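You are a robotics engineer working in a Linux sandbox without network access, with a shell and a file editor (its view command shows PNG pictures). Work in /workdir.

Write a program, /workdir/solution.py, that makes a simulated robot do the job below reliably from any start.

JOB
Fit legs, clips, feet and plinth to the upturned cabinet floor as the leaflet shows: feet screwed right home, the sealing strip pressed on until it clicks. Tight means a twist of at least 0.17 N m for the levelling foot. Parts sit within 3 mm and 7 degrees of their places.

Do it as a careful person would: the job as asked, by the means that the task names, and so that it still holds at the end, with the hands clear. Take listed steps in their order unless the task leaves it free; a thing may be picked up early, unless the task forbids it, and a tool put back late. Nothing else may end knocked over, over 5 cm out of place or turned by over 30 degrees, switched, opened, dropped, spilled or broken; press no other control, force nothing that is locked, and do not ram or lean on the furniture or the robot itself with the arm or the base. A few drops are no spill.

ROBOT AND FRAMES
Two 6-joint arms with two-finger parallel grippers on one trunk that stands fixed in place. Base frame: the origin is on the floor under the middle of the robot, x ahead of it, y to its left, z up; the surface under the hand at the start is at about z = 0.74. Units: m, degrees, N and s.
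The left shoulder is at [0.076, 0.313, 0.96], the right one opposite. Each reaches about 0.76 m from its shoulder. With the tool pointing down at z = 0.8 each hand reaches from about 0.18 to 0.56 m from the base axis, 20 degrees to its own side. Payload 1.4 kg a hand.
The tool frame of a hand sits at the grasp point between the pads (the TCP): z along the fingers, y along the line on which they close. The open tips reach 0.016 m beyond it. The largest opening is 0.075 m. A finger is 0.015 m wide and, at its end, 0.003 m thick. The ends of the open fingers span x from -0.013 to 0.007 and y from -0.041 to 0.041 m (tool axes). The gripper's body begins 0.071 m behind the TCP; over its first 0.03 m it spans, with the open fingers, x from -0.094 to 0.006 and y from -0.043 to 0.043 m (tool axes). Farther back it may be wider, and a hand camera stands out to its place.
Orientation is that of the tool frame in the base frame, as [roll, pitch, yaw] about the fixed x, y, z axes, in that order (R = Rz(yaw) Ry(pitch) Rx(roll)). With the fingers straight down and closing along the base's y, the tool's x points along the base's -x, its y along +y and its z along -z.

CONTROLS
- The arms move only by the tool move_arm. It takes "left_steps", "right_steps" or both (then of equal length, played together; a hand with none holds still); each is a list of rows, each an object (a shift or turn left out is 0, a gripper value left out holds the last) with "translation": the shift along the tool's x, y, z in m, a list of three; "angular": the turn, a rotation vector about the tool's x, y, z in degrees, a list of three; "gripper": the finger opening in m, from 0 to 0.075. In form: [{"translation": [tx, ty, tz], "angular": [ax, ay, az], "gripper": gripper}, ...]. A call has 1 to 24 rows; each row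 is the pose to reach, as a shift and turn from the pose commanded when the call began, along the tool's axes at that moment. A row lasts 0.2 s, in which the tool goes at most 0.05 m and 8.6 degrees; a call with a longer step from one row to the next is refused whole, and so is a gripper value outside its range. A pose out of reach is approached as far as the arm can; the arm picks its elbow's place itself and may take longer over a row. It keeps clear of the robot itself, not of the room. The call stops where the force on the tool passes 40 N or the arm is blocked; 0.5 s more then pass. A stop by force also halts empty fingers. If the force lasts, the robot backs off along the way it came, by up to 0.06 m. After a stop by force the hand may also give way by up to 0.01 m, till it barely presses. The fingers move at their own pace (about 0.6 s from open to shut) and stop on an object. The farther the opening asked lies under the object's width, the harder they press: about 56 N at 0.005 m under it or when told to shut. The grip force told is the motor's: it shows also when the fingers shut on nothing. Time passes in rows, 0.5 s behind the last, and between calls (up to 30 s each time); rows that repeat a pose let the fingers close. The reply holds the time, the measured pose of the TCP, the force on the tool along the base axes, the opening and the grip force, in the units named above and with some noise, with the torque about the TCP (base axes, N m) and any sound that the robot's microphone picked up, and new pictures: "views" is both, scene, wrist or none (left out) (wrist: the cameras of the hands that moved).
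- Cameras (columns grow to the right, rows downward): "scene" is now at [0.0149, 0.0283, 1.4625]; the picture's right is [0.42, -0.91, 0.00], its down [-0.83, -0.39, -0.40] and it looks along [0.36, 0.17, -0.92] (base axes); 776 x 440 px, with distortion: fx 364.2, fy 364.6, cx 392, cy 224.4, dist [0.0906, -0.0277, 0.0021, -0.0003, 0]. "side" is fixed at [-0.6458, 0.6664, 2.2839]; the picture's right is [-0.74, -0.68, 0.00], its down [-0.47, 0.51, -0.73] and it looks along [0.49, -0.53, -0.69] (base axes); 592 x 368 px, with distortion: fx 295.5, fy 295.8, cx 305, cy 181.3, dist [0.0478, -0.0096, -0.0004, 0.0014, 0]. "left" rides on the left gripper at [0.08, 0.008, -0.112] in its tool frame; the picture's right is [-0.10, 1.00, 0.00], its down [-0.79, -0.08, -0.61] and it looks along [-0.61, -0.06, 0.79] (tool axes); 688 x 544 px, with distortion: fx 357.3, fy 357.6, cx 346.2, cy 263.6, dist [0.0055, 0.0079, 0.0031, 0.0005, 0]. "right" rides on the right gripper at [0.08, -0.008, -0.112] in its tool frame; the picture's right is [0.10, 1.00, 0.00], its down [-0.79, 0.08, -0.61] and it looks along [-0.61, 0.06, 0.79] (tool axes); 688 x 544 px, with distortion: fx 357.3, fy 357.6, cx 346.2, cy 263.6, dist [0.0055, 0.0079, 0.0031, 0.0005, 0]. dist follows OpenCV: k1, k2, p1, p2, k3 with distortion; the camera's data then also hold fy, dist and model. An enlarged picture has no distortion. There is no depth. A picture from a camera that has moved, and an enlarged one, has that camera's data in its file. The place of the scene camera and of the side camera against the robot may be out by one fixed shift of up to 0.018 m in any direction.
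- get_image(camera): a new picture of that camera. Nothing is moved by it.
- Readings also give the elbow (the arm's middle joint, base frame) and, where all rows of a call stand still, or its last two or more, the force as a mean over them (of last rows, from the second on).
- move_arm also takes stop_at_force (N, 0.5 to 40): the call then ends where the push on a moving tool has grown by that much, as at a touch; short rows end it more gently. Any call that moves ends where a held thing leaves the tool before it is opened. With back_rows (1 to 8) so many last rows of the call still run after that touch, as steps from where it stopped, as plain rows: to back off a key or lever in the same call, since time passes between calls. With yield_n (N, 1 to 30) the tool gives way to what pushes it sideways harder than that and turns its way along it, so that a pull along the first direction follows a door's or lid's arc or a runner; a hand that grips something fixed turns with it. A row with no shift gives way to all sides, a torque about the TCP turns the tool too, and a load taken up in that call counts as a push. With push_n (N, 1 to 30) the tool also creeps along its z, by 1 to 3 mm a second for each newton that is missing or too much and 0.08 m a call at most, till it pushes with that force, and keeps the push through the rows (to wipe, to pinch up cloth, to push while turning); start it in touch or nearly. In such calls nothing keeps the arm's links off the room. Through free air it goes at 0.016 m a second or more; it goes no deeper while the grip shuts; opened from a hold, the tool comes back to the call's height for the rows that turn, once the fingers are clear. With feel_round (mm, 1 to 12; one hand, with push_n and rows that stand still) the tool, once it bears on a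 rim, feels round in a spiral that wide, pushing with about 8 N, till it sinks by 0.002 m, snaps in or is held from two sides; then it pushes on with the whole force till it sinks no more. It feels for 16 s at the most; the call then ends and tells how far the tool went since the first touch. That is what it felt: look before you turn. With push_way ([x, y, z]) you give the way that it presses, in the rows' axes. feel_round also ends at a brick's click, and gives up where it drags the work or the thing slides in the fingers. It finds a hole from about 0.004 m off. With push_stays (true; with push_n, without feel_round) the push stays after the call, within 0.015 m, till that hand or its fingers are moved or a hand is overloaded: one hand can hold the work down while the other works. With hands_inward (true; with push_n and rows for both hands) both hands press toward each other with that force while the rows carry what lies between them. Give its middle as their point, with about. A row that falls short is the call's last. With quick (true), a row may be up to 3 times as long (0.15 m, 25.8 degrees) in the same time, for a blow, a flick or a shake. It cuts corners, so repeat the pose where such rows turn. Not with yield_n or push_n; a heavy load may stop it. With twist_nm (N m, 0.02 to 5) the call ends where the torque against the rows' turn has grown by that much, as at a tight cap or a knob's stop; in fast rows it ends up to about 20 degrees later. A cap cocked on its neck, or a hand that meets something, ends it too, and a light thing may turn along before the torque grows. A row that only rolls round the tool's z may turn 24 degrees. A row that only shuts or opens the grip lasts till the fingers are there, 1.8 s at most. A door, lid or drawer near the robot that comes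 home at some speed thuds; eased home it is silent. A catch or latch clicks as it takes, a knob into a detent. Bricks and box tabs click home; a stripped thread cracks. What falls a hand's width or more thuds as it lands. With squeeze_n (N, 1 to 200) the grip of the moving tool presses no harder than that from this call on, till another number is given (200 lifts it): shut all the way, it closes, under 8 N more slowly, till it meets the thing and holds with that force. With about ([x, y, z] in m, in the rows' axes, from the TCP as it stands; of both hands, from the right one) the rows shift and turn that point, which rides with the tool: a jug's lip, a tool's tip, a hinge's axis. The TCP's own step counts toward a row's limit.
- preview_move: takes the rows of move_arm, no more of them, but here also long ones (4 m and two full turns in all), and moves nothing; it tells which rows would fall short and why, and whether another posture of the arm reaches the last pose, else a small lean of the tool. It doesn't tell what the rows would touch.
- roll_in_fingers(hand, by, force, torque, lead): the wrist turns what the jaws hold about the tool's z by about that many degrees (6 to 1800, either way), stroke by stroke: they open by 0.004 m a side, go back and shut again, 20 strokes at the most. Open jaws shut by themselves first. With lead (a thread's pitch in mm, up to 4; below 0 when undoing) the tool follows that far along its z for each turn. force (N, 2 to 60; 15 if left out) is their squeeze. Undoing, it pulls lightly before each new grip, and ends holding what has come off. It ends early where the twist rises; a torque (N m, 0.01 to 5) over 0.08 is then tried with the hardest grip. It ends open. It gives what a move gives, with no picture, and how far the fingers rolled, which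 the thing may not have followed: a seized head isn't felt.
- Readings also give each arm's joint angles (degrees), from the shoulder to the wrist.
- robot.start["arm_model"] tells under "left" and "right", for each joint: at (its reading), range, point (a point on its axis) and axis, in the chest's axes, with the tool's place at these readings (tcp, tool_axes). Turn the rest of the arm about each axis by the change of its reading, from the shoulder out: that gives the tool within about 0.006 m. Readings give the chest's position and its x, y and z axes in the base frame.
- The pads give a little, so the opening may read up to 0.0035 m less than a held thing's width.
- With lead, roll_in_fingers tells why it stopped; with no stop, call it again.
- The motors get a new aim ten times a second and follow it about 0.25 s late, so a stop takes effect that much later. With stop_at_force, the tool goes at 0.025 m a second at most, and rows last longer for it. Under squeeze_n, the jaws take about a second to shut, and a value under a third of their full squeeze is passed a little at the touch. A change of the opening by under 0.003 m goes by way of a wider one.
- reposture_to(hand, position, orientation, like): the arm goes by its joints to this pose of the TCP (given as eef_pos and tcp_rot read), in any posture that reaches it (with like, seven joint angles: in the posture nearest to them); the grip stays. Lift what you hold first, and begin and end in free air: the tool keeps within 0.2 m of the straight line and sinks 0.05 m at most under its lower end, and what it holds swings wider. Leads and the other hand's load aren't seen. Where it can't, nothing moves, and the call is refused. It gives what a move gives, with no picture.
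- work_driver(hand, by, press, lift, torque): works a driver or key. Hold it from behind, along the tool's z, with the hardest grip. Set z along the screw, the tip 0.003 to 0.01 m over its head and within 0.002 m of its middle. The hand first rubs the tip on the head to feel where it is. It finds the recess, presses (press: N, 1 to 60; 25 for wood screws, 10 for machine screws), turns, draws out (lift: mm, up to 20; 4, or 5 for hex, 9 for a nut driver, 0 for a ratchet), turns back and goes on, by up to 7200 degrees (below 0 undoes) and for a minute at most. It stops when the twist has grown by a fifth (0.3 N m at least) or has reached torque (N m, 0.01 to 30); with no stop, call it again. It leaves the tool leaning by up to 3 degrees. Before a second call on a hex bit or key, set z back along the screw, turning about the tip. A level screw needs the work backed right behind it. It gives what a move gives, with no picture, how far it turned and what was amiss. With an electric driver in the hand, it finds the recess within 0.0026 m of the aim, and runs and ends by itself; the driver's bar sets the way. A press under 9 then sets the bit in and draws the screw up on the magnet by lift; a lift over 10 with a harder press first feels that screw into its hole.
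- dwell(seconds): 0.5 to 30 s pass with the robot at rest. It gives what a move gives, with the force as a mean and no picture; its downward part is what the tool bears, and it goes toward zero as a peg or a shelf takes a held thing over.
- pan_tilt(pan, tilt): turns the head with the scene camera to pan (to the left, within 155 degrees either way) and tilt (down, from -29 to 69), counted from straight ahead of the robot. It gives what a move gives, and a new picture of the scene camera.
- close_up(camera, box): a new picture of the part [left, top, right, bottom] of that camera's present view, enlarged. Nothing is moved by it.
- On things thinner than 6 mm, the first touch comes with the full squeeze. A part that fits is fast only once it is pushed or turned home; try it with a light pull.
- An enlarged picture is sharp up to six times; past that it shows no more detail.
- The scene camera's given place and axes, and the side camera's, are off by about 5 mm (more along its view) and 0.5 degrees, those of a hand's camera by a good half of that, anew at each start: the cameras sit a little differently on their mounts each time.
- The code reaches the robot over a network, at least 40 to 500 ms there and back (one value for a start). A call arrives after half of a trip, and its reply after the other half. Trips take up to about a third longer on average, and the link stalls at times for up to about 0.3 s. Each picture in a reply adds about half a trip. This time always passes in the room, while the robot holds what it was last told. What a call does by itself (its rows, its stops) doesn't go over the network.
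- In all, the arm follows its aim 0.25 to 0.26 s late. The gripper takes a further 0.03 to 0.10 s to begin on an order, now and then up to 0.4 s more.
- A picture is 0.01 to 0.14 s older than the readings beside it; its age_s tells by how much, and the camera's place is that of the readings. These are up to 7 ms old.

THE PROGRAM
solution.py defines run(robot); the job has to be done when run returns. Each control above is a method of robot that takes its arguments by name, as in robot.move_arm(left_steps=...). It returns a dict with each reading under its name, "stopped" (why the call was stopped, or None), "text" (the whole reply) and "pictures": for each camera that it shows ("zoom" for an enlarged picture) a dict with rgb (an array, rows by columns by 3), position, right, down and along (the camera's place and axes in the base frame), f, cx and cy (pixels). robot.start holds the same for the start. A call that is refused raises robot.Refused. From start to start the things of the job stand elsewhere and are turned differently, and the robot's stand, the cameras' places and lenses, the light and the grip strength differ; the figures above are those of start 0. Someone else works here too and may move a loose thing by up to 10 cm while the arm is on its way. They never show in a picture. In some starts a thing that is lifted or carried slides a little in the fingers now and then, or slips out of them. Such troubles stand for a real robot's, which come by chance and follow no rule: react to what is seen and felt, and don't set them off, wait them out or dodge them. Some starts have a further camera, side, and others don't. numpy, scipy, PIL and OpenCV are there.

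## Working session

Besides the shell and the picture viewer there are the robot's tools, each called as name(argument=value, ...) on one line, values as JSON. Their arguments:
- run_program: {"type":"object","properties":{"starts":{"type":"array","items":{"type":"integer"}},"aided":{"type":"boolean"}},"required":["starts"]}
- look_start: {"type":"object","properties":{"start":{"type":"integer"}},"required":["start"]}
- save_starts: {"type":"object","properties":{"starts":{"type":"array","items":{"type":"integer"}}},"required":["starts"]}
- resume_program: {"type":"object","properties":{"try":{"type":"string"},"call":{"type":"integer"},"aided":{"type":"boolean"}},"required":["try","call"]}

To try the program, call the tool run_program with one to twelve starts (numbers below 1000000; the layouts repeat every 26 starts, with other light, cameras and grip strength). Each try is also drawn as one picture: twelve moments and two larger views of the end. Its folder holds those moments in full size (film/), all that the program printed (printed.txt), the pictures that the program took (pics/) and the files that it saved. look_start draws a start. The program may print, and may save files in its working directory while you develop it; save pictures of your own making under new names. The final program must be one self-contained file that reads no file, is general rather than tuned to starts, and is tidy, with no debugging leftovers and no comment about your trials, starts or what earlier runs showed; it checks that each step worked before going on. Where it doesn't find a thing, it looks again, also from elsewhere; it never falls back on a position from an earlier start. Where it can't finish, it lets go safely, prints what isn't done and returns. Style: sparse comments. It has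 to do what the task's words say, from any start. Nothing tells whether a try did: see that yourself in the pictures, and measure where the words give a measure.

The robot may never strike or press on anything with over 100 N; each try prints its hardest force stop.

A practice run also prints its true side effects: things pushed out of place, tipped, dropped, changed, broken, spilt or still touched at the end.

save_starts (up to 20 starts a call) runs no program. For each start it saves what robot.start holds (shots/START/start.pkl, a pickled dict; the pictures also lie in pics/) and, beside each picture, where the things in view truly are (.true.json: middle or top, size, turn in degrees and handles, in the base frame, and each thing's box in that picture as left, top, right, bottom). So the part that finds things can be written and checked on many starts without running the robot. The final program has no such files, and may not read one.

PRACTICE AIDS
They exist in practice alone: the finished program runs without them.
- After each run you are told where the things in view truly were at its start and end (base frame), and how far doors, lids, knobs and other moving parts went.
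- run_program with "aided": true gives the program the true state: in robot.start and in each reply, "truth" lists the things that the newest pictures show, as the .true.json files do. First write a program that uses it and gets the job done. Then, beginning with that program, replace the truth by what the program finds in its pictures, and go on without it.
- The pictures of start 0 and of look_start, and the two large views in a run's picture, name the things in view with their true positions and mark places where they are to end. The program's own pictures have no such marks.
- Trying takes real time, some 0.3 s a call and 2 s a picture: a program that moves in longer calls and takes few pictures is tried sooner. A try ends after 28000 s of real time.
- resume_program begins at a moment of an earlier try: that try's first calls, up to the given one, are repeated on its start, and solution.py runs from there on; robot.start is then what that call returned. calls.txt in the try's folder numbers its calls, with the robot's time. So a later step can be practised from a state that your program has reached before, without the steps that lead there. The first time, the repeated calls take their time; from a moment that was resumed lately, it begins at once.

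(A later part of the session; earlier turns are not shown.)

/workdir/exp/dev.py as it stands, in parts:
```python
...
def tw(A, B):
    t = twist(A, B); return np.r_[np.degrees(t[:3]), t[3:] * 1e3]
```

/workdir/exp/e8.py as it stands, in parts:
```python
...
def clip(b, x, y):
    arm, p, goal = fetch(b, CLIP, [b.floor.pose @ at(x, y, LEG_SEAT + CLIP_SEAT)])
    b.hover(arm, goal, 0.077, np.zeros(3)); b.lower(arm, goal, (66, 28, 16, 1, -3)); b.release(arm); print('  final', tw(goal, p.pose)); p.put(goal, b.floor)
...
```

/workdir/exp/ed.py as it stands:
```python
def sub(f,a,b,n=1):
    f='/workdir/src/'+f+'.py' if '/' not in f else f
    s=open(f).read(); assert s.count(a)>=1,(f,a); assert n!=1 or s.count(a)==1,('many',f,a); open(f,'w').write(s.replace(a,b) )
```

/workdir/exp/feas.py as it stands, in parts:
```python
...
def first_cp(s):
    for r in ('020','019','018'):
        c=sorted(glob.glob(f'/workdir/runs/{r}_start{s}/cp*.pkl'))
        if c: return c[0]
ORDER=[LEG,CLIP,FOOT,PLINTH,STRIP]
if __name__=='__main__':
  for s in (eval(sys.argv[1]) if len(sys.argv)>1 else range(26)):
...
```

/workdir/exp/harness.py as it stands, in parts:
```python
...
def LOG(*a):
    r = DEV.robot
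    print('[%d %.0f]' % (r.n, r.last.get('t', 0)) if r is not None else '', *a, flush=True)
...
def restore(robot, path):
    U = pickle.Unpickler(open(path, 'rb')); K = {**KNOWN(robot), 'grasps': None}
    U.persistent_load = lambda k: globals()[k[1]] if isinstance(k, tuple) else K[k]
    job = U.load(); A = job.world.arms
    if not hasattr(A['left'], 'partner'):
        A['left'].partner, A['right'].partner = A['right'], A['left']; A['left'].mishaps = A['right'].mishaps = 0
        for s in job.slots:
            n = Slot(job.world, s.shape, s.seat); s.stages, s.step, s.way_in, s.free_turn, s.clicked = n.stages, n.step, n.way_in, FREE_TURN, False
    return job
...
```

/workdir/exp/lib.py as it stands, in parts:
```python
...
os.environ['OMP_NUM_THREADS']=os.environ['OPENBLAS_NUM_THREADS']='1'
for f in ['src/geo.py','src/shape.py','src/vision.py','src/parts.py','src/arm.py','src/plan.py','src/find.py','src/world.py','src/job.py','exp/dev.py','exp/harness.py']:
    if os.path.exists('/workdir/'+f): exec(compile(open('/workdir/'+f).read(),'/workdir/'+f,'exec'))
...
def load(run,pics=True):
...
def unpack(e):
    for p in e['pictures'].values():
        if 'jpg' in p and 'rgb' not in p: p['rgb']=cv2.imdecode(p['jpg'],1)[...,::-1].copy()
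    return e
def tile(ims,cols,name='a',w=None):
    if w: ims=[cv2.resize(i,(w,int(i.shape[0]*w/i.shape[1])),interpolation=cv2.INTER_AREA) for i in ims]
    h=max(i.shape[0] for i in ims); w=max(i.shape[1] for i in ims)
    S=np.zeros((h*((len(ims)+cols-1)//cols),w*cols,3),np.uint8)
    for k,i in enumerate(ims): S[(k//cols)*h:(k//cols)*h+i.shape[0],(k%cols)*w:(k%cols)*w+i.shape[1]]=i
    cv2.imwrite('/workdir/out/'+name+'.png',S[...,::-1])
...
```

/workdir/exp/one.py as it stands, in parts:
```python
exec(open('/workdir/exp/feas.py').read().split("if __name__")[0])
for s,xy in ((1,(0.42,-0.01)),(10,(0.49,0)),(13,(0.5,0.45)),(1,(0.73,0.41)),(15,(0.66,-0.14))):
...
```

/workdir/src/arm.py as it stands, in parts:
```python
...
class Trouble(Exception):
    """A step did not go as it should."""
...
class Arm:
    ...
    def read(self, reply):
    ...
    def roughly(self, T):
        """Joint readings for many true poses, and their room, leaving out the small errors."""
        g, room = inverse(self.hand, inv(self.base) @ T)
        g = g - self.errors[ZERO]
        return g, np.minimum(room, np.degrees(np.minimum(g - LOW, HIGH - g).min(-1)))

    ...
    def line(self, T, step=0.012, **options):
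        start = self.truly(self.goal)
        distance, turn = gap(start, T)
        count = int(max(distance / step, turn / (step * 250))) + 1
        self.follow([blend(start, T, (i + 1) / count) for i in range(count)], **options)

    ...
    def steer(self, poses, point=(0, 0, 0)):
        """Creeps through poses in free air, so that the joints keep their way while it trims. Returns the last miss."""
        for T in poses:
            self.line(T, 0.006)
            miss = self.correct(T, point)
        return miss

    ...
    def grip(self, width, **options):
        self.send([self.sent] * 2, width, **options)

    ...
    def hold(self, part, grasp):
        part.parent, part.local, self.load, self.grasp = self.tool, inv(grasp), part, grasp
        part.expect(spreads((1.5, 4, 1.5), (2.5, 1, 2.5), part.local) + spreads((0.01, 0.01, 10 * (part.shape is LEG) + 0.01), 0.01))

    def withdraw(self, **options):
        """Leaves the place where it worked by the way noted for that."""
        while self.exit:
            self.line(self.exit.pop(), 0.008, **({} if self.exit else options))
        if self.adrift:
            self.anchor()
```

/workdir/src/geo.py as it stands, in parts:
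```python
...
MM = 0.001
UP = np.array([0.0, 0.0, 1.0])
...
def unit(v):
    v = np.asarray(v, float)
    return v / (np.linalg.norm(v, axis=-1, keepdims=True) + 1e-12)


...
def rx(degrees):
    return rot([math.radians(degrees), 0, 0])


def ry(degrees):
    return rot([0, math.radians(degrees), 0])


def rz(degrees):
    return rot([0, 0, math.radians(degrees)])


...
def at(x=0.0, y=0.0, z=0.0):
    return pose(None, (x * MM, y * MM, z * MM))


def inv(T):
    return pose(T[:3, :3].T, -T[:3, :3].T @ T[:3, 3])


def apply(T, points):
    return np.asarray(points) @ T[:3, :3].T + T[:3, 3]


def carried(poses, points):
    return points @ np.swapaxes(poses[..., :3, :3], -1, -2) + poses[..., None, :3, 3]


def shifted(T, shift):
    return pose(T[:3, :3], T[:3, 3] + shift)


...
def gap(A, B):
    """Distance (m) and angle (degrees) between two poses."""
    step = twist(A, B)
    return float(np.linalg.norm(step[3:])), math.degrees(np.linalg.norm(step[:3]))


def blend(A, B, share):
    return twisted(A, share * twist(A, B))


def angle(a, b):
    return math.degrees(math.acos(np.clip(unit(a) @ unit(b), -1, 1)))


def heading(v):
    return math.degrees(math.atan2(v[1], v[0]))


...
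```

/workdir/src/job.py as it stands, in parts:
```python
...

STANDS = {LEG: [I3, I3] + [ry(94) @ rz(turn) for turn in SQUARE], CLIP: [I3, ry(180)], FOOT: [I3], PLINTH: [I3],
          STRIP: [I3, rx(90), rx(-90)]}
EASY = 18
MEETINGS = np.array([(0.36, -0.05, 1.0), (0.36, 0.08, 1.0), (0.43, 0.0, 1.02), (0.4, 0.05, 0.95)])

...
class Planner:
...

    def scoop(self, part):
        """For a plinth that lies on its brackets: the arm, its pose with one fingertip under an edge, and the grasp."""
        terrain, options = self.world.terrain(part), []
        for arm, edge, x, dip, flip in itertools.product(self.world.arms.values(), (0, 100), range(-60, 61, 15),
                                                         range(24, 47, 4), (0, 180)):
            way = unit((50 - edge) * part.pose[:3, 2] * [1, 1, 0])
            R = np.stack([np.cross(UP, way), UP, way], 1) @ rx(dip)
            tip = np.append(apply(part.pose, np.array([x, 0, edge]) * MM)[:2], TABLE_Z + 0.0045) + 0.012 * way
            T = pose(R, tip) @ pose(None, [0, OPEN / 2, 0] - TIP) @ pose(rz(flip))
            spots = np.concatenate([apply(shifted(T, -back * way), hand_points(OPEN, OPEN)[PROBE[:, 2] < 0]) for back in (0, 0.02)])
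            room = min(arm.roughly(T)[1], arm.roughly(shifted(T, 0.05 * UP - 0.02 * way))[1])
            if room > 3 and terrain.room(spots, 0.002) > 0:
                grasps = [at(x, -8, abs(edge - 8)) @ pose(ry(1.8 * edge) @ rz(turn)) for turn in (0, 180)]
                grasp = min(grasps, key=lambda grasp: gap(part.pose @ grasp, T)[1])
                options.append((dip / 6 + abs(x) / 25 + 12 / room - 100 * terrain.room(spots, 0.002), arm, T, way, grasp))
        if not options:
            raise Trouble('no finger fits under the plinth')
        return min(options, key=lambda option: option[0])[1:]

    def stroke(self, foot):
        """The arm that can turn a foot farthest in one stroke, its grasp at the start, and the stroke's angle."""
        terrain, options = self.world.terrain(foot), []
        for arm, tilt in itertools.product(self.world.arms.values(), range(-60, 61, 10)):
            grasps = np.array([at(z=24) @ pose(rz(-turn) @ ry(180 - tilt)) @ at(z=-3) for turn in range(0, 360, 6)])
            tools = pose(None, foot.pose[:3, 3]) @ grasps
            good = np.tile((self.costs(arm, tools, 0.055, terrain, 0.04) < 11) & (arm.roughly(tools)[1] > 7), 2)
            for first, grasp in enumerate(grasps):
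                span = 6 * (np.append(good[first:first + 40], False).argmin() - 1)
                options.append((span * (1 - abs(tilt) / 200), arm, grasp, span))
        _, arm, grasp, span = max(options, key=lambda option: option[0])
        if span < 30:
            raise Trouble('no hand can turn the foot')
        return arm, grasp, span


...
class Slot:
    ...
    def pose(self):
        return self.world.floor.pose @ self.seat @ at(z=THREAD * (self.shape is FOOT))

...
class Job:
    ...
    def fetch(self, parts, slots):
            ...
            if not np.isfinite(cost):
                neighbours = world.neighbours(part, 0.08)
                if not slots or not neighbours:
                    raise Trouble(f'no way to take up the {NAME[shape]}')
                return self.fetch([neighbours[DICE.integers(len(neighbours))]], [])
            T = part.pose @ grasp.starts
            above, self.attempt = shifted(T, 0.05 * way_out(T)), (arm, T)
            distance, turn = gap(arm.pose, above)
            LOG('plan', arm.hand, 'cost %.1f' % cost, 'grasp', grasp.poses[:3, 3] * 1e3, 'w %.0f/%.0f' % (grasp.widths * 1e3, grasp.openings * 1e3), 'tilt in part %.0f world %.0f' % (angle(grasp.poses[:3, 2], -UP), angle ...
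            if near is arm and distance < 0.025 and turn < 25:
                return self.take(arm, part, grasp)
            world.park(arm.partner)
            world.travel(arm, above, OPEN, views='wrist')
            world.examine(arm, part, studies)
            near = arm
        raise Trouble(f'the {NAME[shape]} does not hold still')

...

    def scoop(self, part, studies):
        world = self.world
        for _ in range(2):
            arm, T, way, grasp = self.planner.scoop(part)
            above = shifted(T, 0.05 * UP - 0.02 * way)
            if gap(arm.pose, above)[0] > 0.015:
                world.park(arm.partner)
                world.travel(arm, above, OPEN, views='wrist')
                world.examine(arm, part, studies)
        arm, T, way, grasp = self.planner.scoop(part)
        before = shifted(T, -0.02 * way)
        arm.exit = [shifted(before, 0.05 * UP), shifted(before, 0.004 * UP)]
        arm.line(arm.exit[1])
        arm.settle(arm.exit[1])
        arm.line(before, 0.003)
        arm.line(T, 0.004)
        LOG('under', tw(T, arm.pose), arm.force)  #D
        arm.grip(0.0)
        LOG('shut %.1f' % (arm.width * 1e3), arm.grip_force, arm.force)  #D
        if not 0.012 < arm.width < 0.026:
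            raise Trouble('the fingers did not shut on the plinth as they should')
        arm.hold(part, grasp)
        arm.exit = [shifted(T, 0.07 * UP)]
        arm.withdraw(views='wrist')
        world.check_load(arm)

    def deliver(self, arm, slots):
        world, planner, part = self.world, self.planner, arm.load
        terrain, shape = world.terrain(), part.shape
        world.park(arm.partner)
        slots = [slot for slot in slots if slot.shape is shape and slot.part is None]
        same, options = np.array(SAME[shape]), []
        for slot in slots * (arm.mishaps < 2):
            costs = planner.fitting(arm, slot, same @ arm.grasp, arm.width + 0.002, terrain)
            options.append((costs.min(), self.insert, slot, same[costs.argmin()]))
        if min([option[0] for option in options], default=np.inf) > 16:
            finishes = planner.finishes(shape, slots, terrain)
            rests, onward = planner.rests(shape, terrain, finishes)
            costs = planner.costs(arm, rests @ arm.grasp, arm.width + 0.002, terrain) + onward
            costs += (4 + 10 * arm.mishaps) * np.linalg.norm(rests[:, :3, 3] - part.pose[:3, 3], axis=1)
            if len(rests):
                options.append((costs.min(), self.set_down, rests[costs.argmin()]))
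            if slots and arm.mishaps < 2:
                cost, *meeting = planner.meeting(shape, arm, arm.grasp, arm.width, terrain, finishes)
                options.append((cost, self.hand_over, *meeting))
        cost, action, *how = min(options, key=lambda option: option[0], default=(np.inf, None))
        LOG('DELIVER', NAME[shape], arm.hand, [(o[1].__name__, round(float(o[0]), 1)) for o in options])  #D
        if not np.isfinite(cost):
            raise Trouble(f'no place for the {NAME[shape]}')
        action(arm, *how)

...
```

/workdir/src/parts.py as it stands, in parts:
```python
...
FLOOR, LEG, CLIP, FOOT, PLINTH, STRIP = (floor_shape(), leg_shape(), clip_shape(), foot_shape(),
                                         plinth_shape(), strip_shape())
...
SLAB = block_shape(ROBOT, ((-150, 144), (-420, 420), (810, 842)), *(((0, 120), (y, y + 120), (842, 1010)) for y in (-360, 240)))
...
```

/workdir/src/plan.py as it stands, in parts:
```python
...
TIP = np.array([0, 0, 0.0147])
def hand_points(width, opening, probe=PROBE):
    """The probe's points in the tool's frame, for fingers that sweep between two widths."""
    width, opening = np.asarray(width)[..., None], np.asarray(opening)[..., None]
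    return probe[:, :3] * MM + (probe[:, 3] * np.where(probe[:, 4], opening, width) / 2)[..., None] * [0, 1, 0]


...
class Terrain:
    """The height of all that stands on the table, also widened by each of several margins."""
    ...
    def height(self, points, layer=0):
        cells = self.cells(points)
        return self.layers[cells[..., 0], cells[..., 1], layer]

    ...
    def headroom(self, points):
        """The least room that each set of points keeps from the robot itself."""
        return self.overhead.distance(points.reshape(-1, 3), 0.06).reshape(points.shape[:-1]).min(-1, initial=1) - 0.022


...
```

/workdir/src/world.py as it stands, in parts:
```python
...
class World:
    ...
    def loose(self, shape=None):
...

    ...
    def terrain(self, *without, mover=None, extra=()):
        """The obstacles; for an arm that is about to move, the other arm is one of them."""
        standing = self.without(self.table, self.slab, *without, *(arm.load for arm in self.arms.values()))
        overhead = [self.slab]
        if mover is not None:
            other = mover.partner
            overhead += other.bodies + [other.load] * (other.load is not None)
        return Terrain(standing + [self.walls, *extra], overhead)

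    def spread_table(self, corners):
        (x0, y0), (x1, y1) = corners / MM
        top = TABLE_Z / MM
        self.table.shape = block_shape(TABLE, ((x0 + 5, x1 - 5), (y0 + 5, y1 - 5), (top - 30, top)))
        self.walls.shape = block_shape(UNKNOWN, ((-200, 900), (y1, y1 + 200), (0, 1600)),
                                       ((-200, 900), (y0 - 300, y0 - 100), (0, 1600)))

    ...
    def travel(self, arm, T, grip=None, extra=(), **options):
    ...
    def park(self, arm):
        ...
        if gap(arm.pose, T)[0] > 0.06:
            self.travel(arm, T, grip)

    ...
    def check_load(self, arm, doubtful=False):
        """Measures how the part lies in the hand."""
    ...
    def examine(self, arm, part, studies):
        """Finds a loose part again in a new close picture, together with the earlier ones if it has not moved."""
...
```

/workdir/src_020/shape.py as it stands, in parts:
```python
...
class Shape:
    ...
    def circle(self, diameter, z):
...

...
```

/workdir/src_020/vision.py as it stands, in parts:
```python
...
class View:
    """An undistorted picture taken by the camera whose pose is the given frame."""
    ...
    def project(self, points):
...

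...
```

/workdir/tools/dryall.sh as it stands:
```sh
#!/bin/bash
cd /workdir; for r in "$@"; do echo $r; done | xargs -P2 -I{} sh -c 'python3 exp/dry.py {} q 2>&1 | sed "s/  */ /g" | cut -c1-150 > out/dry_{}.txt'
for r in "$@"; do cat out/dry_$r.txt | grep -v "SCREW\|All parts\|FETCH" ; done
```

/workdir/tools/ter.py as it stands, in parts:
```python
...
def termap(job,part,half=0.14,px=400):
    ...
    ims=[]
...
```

```bash
cd /workdir && sed -i 's/for turn in SQUARE\]/for turn in range(0, 360, 90)]/' src/job.py && python3 -c "exec(open('exp/lib.py').read())" && time tools/dryall.sh 020_start{0,2,5,15,18,25} 019_start{1,3} 018_start11
```

```text
[78 121] DELIVER leg left [('insert', inf), ('set_down', 65.5), ('hand_over', 17.2)]
020_start0 calls 591 sim 1004 cpu 78
[56 81] DELIVER leg right [('insert', inf), ('insert', inf), ('set_down', 69.7), ('hand_over', 15.0)]
[527 908] DELIVER plinth left [('insert', inf), ('set_down', inf), ('hand_over', 29.6)]
[527 908] travel left [0.48 0.09 1.01] 2 cut 754.8
Trouble: no clear way for the left arm
[527 908] TROUBLE no clear way for the left arm <- advance:237 deliver:357 hand_over:385 travel:72
[529 909] travel left [0.32 0.54 1.02] 1 cut 754.8
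Trouble: no clear way for the left arm
[529 909] TROUBLE no clear way for the left arm <- take_stock:225 <lambda>:32 park:80 travel:72
[531 911] travel left [0.32 0.54 1.02] 1 cut 754.8
Trouble: no clear way for the left arm
[531 911] TROUBLE no clear way for the left arm <- take_stock:225 <lambda>:32 park:80 travel:72
[533 913] travel left [0.32 0.54 1.02] 1 cut 754.8
Trouble: no clear way for the left arm
[533 913] TROUBLE no clear way for the left arm <- take_stock:225 <lambda>:32 park:80 travel:72
[535 915] travel left [0.32 0.54 1.02] 1 cut 754.8
Trouble: no clear way for the left arm
[535 915] TROUBLE no clear way for the left arm <- take_stock:225 <lambda>:32 park:80 travel:72
[537 917] DELIVER plinth left [('set_down', inf)]
Trouble: no place for the plinth
[539 918] DELIVER plinth left [('set_down', inf)]
Trouble: no place for the plinth
[541 920] DELIVER plinth left [('set_down', inf)]
Trouble: no place for the plinth
Not done: plinth, sealing strip
020_start2 calls 541 sim 920 cpu 49
[534 915] DELIVER plinth left [('insert', inf), ('set_down', inf), ('hand_over', 17.5)]
020_start5 calls 619 sim 1056 cpu 26
[81 123] DELIVER leg right [('insert', inf), ('set_down', 67.6), ('hand_over', 13.7)]
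Trouble: no finger fits under the plinth
[551 944] TROUBLE no finger fits under the plinth <- advance:243 fetch:260 scoop:311 scoop:158
Trouble: no finger fits under the plinth
[558 957] TROUBLE no finger fits under the plinth <- advance:243 fetch:260 scoop:311 scoop:158
Trouble: no finger fits under the plinth
[564 968] TROUBLE no finger fits under the plinth <- advance:243 fetch:260 scoop:311 scoop:158
Trouble: no finger fits under the plinth
[570 982] TROUBLE no finger fits under the plinth <- advance:243 fetch:260 scoop:311 scoop:158
Trouble: no finger fits under the plinth
[576 996] TROUBLE no finger fits under the plinth <- advance:243 fetch:260 scoop:311 scoop:158
Not done: plinth, sealing strip
020_start15 calls 577 sim 1001 cpu 23
[83 133] DELIVER leg right [('insert', inf), ('set_down', 18.9), ('hand_over', 13.6)]
 !!! out of range left [ 51.4 67. 13.85 88.76 -8.27 -42.5 ] ['send', 'follow', 'line', 'withdraw', 'take', 'fetch']
[548 929] travel left [0.35 0.22 0.89] 2 cut 763.2
Trouble: no clear way for the left arm
[548 929] TROUBLE no clear way for the left arm <- advance:237 deliver:357 insert:419 travel:72
 !!! out of range left [ 51.4 67. 13.85 88.76 -8.27 -42.5 ] ['send', 'grip', 'recover', 'run', '<module>']
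[550 931] travel left [0.32 0.54 1.02] 1 cut 763.2
Trouble: no clear way for the left arm
[550 931] TROUBLE no clear way for the left arm <- take_stock:225 <lambda>:32 park:80 travel:72
 !!! out of range left [ 51.4 67. 13.85 88.76 -8.27 -42.5 ] ['send', 'grip', 'recover', 'run', '<module>']
[552 932] travel left [0.32 0.54 1.02] 1 cut 763.2
Trouble: no clear way for the left arm
[552 932] TROUBLE no clear way for the left arm <- take_stock:225 <lambda>:32 park:80 travel:72
 !!! out of range left [ 51.4 67. 13.85 88.76 -8.27 -42.5 ] ['send', 'grip', 'recover', 'run', '<module>']
[554 934] travel left [0.32 0.54 1.02] 1 cut 763.2
Trouble: no clear way for the left arm
[554 934] TROUBLE no clear way for the left arm <- take_stock:225 <lambda>:32 park:80 travel:72
 !!! out of range left [ 51.4 67. 13.85 88.76 -8.27 -42.5 ] ['send', 'grip', 'recover', 'run', '<module>']
[556 936] travel left [0.32 0.54 1.02] 1 cut 763.2
Trouble: no clear way for the left arm
[556 936] TROUBLE no clear way for the left arm <- take_stock:225 <lambda>:32 park:80 travel:72
 !!! out of range left [ 51.4 67. 13.85 88.76 -8.27 -42.5 ] ['send', 'grip', 'recover', 'stand_back', 'run', '<module>']
[558 937] DELIVER plinth left [('set_down', 74.0)]
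[558 937] travel left [0.44 0.57 0.88] 2 cut 763.2
Trouble: no clear way for the left arm
 !!! out of range left [ 51.4 67. 13.85 88.76 -8.27 -42.5 ] ['send', 'grip', 'recover', 'stand_back', 'run', '<module>']
[560 939] DELIVER plinth left [('set_down', 79.5)]
[560 939] travel left [0.44 0.54 0.88] 2 cut 763.2
Trouble: no clear way for the left arm
 !!! out of range left [ 51.4 67. 13.85 88.76 -8.27 -42.5 ] ['send', 'grip', 'recover', 'stand_back', 'run', '<module>']
[562 940] DELIVER plinth left [('set_down', 84.2)]
[562 940] travel left [0.46 0.56 0.88] 2 cut 763.2
Trouble: no clear way for the left arm
Not done: plinth, sealing strip
020_start18 calls 562 sim 940 cpu 38
[82 133] DELIVER leg left [('insert', inf), ('set_down', 66.0), ('hand_over', 19.6)]
[141 230] DELIVER clip left [('insert', inf), ('set_down', 18.5), ('hand_over', 27.9)]
[462 791] DELIVER foot right [('insert', inf), ('set_down', 16.0), ('hand_over', inf)]
Trouble: no finger fits under the plinth
[573 996] TROUBLE no finger fits under the plinth <- advance:243 fetch:260 scoop:311 scoop:158
Trouble: no finger fits under the plinth
[579 1009] TROUBLE no finger fits under the plinth <- advance:243 fetch:260 scoop:311 scoop:158
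Trouble: no finger fits under the plinth
[585 1021] TROUBLE no finger fits under the plinth <- advance:243 fetch:260 scoop:311 scoop:158
Trouble: no finger fits under the plinth
[591 1031] TROUBLE no finger fits under the plinth <- advance:243 fetch:260 scoop:311 scoop:158
Trouble: no finger fits under the plinth
[597 1044] TROUBLE no finger fits under the plinth <- advance:243 fetch:260 scoop:311 scoop:158
Not done: plinth, sealing strip
020_start25 calls 598 sim 1048 cpu 48
[35 58] DELIVER leg left [('insert', inf), ('insert', inf), ('insert', inf), ('set_down', 66.8), ('hand_over', 22.8)]
[72 127] DELIVER leg left [('insert', inf), ('insert', inf), ('set_down', 68.1), ('hand_over', 19.0)]
[107 188] DELIVER leg right [('insert', inf), ('set_down', inf), ('hand_over', 10.2)]
[140 241] DELIVER clip left [('insert', inf), ('insert', inf), ('set_down', 15.0), ('hand_over', 26.1)]
[637 1089] DELIVER sealing strip right [('insert', 15.2)]
019_start1 calls 684 sim 1160 cpu 68
[57 84] DELIVER leg left [('insert', inf), ('insert', inf), ('set_down', 66.8), ('hand_over', 15.2)]
[92 148] DELIVER leg right [('insert', inf), ('set_down', 69.0), ('hand_over', 11.0)]
019_start3 calls 611 sim 1030 cpu 54
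[126 181] DELIVER clip left [('insert', 13.8)]
[582 971] DELIVER sealing strip right [('insert', inf), ('set_down', 66.7), ('hand_over', 22.3)]
018_start11 calls 640 sim 1064 cpu 40
real	3m44.954s
user	6m52.264s
sys	0m10.239s
```

```bash
cd /workdir && cat > exp/t6.py <<'EOF'
exec(open('/workdir/exp/feas.py').read().split("if __name__")[0])
exec(open('/workdir/tools/ter.py').read().split("\n",1)[1].split("if __name__")[0])
ims=[]
for s in range(26):
    p=first_cp(s)
    if not p: continue
    job=restore(None,p); w=job.world; P=w.loose(PLINTH)[0]; c=apply(P.pose,PLINTH.corners)
    print(s,'ext y %.3f..%.3f'%tuple(w.extent[:,1]),'floor y %.3f'%w.floor.pose[1,3],'plinth mid',P.middle,'ymax %.3f'%c[:,1].max(),'gap %.0f'%((w.extent[1,1]-c[:,1].max())*1e3),'hd %.0f'%heading(P.pose[:3,0]),'up',P.pose[2,:3])
    if s in (2,5,6,15,18,25):
        for q in list(w.parts):
            if q.shape in (LEG,CLIP,FOOT): w.parts.remove(q)
        im=termap(job,P,0.25,360); cv2.putText(im,str(s),(4,16),0,.6,(255,255,255),1); ims.append(im)
tile(ims,3)
EOF
python3 exp/t6.py
```

```text
0 ext y -0.353..0.885 floor y 0.272 plinth mid [0.33 0.67 0.8 ] ymax 0.684 gap 201 hd -179 up [-0.   -0.01  1.  ]
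1 ext y -0.457..0.781 floor y 0.161 plinth mid [0.46 0.63 0.8 ] ymax 0.778 gap 3 hd 75 up [-0.06 -0.03  1.  ]
2 ext y -0.348..0.888 floor y 0.270 plinth mid [0.43 0.79 0.76] ymax 0.888 gap -0 hd 162 up [-0.01  1.   -0.01]
3 ext y -0.448..0.791 floor y 0.186 plinth mid [0.36 0.67 0.8 ] ymax 0.756 gap 35 hd -153 up [0.04 0.09 1.  ]
4 ext y -0.457..0.782 floor y 0.156 plinth mid [0.35 0.64 0.8 ] ymax 0.798 gap -16 hd -89 up [ 0.07 -0.01  1.  ]
5 ext y -0.409..0.828 floor y 0.198 plinth mid [0.41 0.75 0.75] ymax 0.821 gap 7 hd -10 up [ 0. -1. -0.]
6 ext y -0.404..0.837 floor y 0.248 plinth mid [0.47 0.75 0.75] ymax 0.823 gap 14 hd 173 up [-0.    1.   -0.01]
7 ext y -0.467..0.779 floor y 0.146 plinth mid [0.33 0.55 0.8 ] ymax 0.563 gap 216 hd 180 up [-0.01 -0.    1.  ]
8 ext y -0.464..0.775 floor y 0.145 plinth mid [0.48 0.55 0.8 ] ymax 0.575 gap 200 hd -177 up [-0.   -0.01  1.  ]
9 ext y -0.404..0.838 floor y 0.220 plinth mid [0.43 0.61 0.8 ] ymax 0.623 gap 214 hd -180 up [-0. -0.  1.]
10 ext y -0.450..0.789 floor y 0.161 plinth mid [0.52 0.59 0.8 ] ymax 0.734 gap 54 hd 77 up [0.01 0.   1.  ]
11 ext y -0.422..0.818 floor y 0.199 plinth mid [0.52 0.59 0.8 ] ymax 0.616 gap 202 hd -177 up [-0.   -0.01  1.  ]
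12 ext y -0.517..0.722 floor y 0.097 plinth mid [0.43 0.49 0.8 ] ymax 0.509 gap 213 hd -180 up [-0.  0.  1.]
13 ext y -0.465..0.779 floor y 0.168 plinth mid [0.53 0.6  0.8 ] ymax 0.623 gap 157 hd 175 up [-0.01 -0.01  1.  ]
15 ext y -0.517..0.722 floor y 0.088 plinth mid [0.4  0.61 0.75] ymax 0.670 gap 52 hd 5 up [ 0. -1. -0.]
16 ext y -0.416..0.829 floor y 0.212 plinth mid [0.4  0.71 0.79] ymax 0.759 gap 70 hd 19 up [0.   0.01 1.  ]
17 ext y -0.358..0.884 floor y 0.256 plinth mid [0.38 0.66 0.8 ] ymax 0.670 gap 213 hd 180 up [ 0. -0.  1.]
18 ext y -0.413..0.825 floor y 0.229 plinth mid [0.37 0.69 0.8 ] ymax 0.847 gap -22 hd -85 up [0.07 0.   1.  ]
19 ext y -0.461..0.778 floor y 0.167 plinth mid [0.51 0.64 0.79] ymax 0.651 gap 127 hd -0 up [0.   0.01 1.  ]
20 ext y -0.399..0.842 floor y 0.221 plinth mid [0.37 0.58 0.8 ] ymax 0.600 gap 242 hd 2 up [-0.  0.  1.]
21 ext y -0.458..0.780 floor y 0.161 plinth mid [0.45 0.56 0.8 ] ymax 0.583 gap 198 hd -175 up [-0.   -0.01  1.  ]
23 ext y -0.465..0.776 floor y 0.154 plinth mid [0.34 0.57 0.8 ] ymax 0.610 gap 167 hd 171 up [-0.01 -0.01  1.  ]
24 ext y -0.346..0.896 floor y 0.276 plinth mid [0.32 0.67 0.8 ] ymax 0.683 gap 213 hd -179 up [-0. -0.  1.]
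25 ext y -0.365..0.883 floor y 0.258 plinth mid [0.5  0.78 0.76] ymax 0.829 gap 54 hd 1 up [-0.   -1.   -0.01]
```

View /workdir/out/a.png

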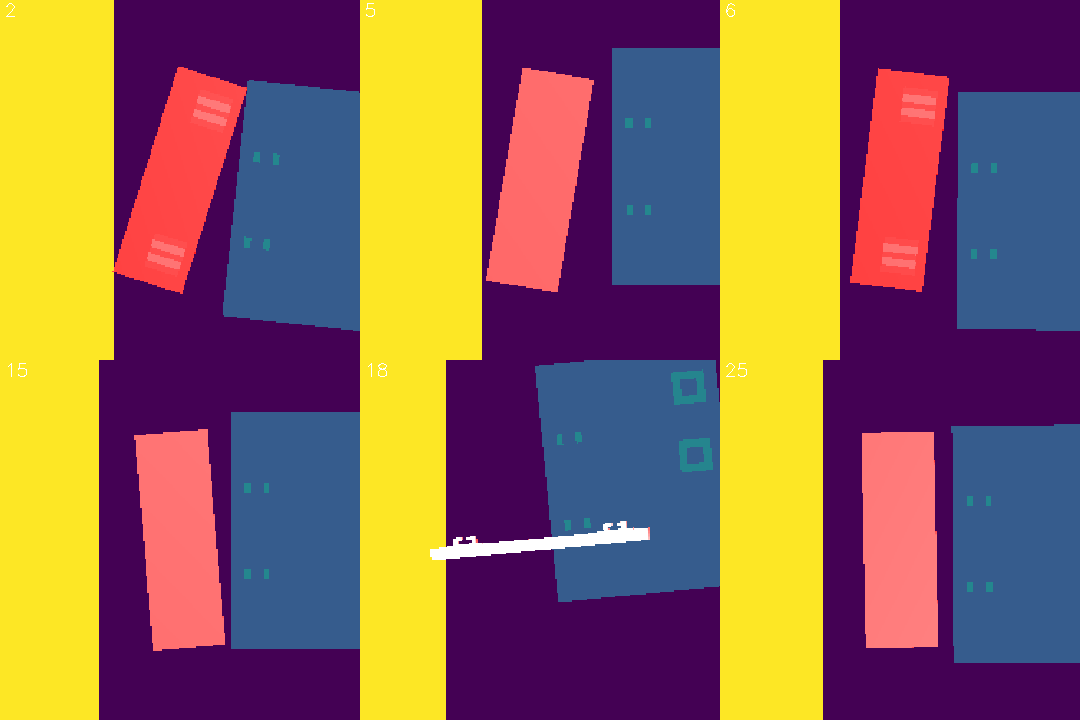

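```bash
cd /workdir && cat > exp/t7.py <<'EOF'
exec(open('/workdir/exp/lib.py').read())
ims=[]
for run in ('020_start18','020_start2'):
    L=load(run,False)
    ns=[n for n,e in enumerate(L) if 'left' in e['pictures'] and n>0]
    print(run,ns)
    best=sorted(ns,key=lambda n:-(L[n]['pictures']['left']['position'][1]+0.3*L[n]['pictures']['left']['along'][1]))[:1]
    ims+=[unpack(L[n])['pictures']['left']['rgb'] for n in best]
    ims+=[unpack(e)['pictures']['scene']['rgb'] for e in L if e.get('call')=='pan_tilt'][:1]
tile(ims,2,w=640)
EOF
python3 exp/t7.py
```

```text
020_start18 [16, 17, 18]
020_start2 [14, 15, 16]
```

View /workdir/out/a.png

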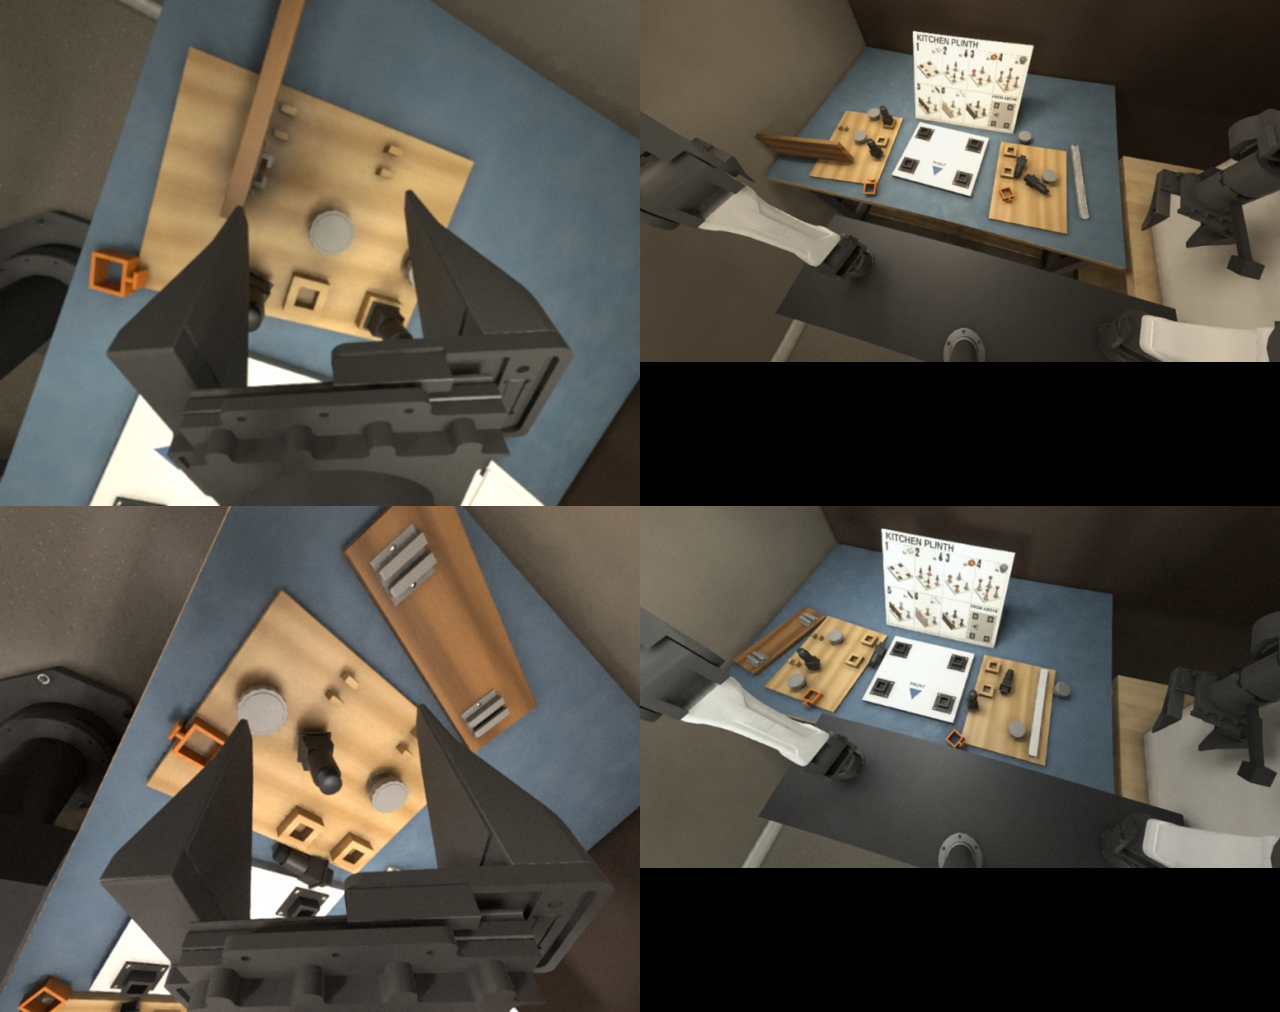

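```bash
cd /workdir && cat > exp/t7.py <<'EOF'
exec(open('/workdir/exp/feas.py').read().split("if __name__")[0])
ims=[]
for s in (18,2,4,15):
    p=first_cp(s); run=p.split('/')[-2]; L=load(run,False); job=restore(None,p); w=job.world
    pic=[unpack(e)['pictures']['scene'] for e in L if e.get('call')=='pan_tilt'][0]
    v=View(pic,w.head); im=v.rgb.copy(); y1=w.extent[1,1]; print(s,w.extent.ravel())
    im=cv2.resize(np.clip(im*1.6,0,255).astype(np.uint8),None,fx=3,fy=3,interpolation=cv2.INTER_CUBIC)
    for dy,c in ((0,(255,0,0)),(0.05,(0,255,0)),(0.1,(0,0,255))):
        pts=v.project(np.array([(x,y1+dy,0) for x in np.arange(-0.2,0.9,0.04)]))[0]*3
        for q in pts: cv2.circle(im,(int(q[0]),int(q[1])),2,c,-1)
    ims.append(im[1000:1320,380:760])
tile(ims,4)
EOF
python3 exp/t7.py
```

```text
18 [ 0.25 -0.41  1.07  0.83]
2 [ 0.17 -0.35  0.99  0.89]
4 [ 0.16 -0.46  0.98  0.78]
15 [ 0.2  -0.52  1.02  0.72]
```

View /workdir/out/a.png

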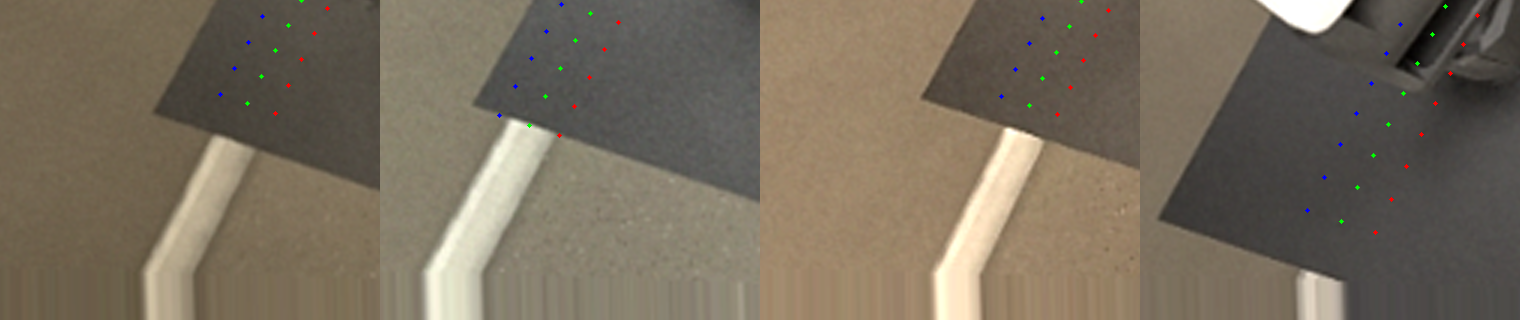

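```bash
cd /workdir && python3 - <<'EOF'
exec(open('/workdir/exp/ed.py').read())
sub('world','''        overhead = [self.slab]
''','''        overhead = [self.slab, self.walls]
''')
sub('world','return Terrain(standing + [self.walls, *extra], overhead)','return Terrain([*standing, *extra], overhead)')
sub('world','''((-200, 900), (y1, y1 + 200), (0, 1600)),
                                       ((-200, 900), (y0 - 300, y0 - 100), (0, 1600)))''','''((-200, 900), (y1 + 32, y1 + 300), (0, 1600)),
                                       ((-200, 900), (y0 - 300, y0 - 110), (0, 1600)))''')
sub('plan','keeps from the robot itself."""','keeps from the walls and the robot itself."""')
s=open('src/job.py').read()
a=s.index('    def scoop(self, part):'); b=s.index('    def stroke(self')
s=s[:a]+'''    def scoop(self, part):
        """For a plinth that lies on its brackets: the arm, its way to get one fingertip under an edge, and the grasp."""
        terrain, options = self.world.terrain(part), []
        for arm, edge, x, dip, flip in itertools.product(self.world.arms.values(), (0, 100), range(-60, 61, 15),
                                                         range(24, 49, 3), (0, 180)):
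            way, corner = unit((50 - edge) * part.pose[:3, 2] * [1, 1, 0]), apply(part.pose, np.array([x, 0, edge]) * MM)
            R, low = np.stack([np.cross(UP, way), UP, way], 1) @ rx(dip), terrain.height(corner + 0.012 * way) + 0.0046
            under = np.clip(corner[2] - low, 0.005, 0.01) / math.tan(math.radians(dip))
            T = pose(R, [*(corner + under * way)[:2], low]) @ pose(None, [0, SCOOP_OPEN / 2, 0] - TIP) @ pose(rz(flip))
            before = shifted(T, -0.005 * way)
            path = np.array([shifted(before @ at(z=-30), 0.04 * UP), before @ at(z=-30), before, shifted(T, 0.002 * way - MM * UP)])
            free = terrain.room(carried(path[1:3], hand_points(SCOOP_OPEN, SCOOP_OPEN)), 0.0).min()
            room = arm.roughly(np.array([*path, shifted(T, 0.07 * UP)]))[1].min()
            if room > 3 and free >= 0:
                inside = under / math.cos(math.radians(dip)) / MM - TIP[2] / MM
                grasps = [at(x, -8, abs(edge - 20)) @ pose(ry(1.8 * edge) @ rz(turn)) @ at(z=inside - 20) for turn in (0, 180)]
                grasp = min(grasps, key=lambda grasp: gap(part.pose @ grasp, T)[1])
                options.append((dip / 4 + (x / 35) ** 2 + 12 / room + 0.004 / (free + MM), arm, path, grasp))
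        if not options:
            raise Trouble('no finger fits under the plinth')
        return min(options, key=lambda option: option[0])[1:]

'''+s[b:]
a=s.index('    def scoop(self, part, studies)'); b=s.index('    def deliver(self')
s=s[:a]+'''    def scoop(self, part, studies):
        world = self.world
        arm, path, grasp = self.planner.scoop(part)
        for _ in range(3):
            world.park(arm.partner)
            world.travel(arm, path[0], SCOOP_OPEN, views='wrist')
            world.examine(arm, part, studies)
            arm, path, grasp = self.planner.scoop(part)
            if gap(arm.pose, path[0])[0] < 0.02 and gap(arm.pose, path[0])[1] < 15:
                break
        else:
            raise Trouble('the plinth does not hold still')
        above, start, before, T = path
        arm.exit = [above, start]
        arm.line(start, rest=0)
        arm.steer([blend(start, before, share) for share in (0.1, 0.25, 0.4, 0.55)], TIP)
        arm.line(before, 0.003, rest=0)
        arm.line(T, 0.003)
        LOG('under', tw(T, arm.pose), arm.force)  #D
        arm.grip(0.0)
        LOG('shut %.1f' % (arm.width * 1e3), arm.grip_force, arm.force)  #D
        if not 0.012 < arm.width < 0.032:
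            raise Trouble('the fingers did not shut on the plinth as they should')
        arm.hold(part, grasp)
        arm.exit = [shifted(T, 0.075 * UP)]
        arm.withdraw(views='wrist')
        world.check_load(arm)

'''+s[b:]
open('src/job.py','w').write(s)
sub('job','EASY = 18\n','EASY, SCOOP_OPEN = 18, 0.06\n')
sub('exp/harness.py',"        for s in job.slots:\n","        job.world.spread_table(job.world.extent); job.world.slab.shape = SLAB\n        for s in job.slots:\n")
EOF
cat > exp/t8.py <<'EOF'
exec(open('/workdir/exp/feas.py').read().split("if __name__")[0])
for s in (5,15,25):
    job=restore(None,first_cp(s)); w=job.world; P=w.loose(PLINTH)[0]; w.parts=[P]
    t=time.time(); arm,path,grasp=job.planner.scoop(P)
    print(s,arm.hand,'dip %.0f'%(90-angle(path[3][:3,2],-UP)),'grasp',grasp[:3,3]*1e3,'actual',(inv(P.pose)@path[3])[:3,3]*1e3,gap(P.pose@grasp,path[3]),time.time()-t)
EOF
python3 exp/t8.py; tools/dryall.sh 020_start{2,5,15,18,25} 019_start6
```

```text
5 left dip 27 grasp [15.   -8.   -1.36] actual [ 15.08 -26.39  14.32] (0.024171340563747604, 26.81576120091565) 0.2635493278503418
15 left dip 33 grasp [-15.    -8.    -0.16] actual [-14.92 -24.32  18.11] (0.024494518426674442, 32.766165935055696) 0.24187564849853516
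25 left dip 27 grasp [-15.    -8.     7.33] actual [-15.09 -22.15  21.98] (0.020368408706784715, 26.556839465623955) 0.23656201362609863
[56 81] DELIVER leg right [('insert', inf), ('insert', inf), ('set_down', 69.7), ('hand_over', 15.0)]
[527 907] DELIVER plinth left [('insert', inf), ('set_down', inf), ('hand_over', 29.5)]
[539 933] DELIVER plinth right [('insert', inf), ('set_down', 13.5), ('hand_over', 40.1)]
020_start2 calls 626 sim 1065 cpu 55
[536 917] DELIVER plinth left [('insert', inf), ('set_down', inf), ('hand_over', 17.6)]
020_start5 calls 621 sim 1058 cpu 30
[81 123] DELIVER leg right [('insert', inf), ('set_down', 67.6), ('hand_over', 13.7)]
[561 958] DELIVER plinth left [('insert', inf), ('set_down', inf), ('hand_over', 35.4)]
[573 987] DELIVER plinth right [('insert', inf), ('set_down', 19.3), ('hand_over', inf)]
[618 1064] DELIVER sealing strip right [('insert', inf), ('set_down', inf), ('hand_over', 25.0)]
[630 1090] DELIVER sealing strip left [('insert', 13.2)]
020_start15 calls 677 sim 1162 cpu 31
[83 133] DELIVER leg right [('insert', inf), ('set_down', 18.9), ('hand_over', 13.6)]
[548 928] travel left [0.35 0.22 0.89] 4 cut 1.9
Trouble: the sealing strip does not hold still
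[573 972] TROUBLE the sealing strip does not hold still <- advance:246 fetch:281
[587 994] DELIVER sealing strip right [('insert', inf), ('set_down', inf), ('hand_over', 18.2)]
020_start18 calls 645 sim 1085 cpu 55
[82 133] DELIVER leg left [('insert', inf), ('set_down', 66.0), ('hand_over', 19.6)]
[141 230] DELIVER clip left [('insert', inf), ('set_down', 18.5), ('hand_over', 27.9)]
[462 791] DELIVER foot right [('insert', inf), ('set_down', 16.0), ('hand_over', inf)]
[583 1011] DELIVER plinth left [('insert', inf), ('set_down', inf), ('hand_over', 32.5)]
[594 1037] DELIVER plinth right [('insert', inf), ('set_down', 17.4), ('hand_over', 29.2)]
020_start25 calls 683 sim 1179 cpu 56
[517 851] DELIVER plinth left [('insert', inf), ('set_down', inf), ('hand_over', 29.7)]
[529 876] DELIVER plinth right [('insert', inf), ('set_down', 14.1), ('hand_over', 40.8)]
[571 948] DELIVER sealing strip right [('insert', inf), ('set_down', inf), ('hand_over', 14.6)]
[572 952] travel left [0.32 0.01 0.95] 2 cut 82.4
Trouble: no clear way for the left arm
[572 952] TROUBLE no clear way for the left arm <- advance:240 deliver:362 hand_over:394 travel:72
[575 958] DELIVER sealing strip right [('insert', inf), ('set_down', inf), ('hand_over', 14.8)]
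[576 962] travel left [0.32 0.02 0.95] 2 cut 62.3
Trouble: no clear way for the left arm
[576 962] TROUBLE no clear way for the left arm <- advance:240 deliver:362 hand_over:394 travel:72
[579 969] DELIVER sealing strip right [('set_down', 73.9)]
019_start6 calls 643 sim 1067 cpu 34
```

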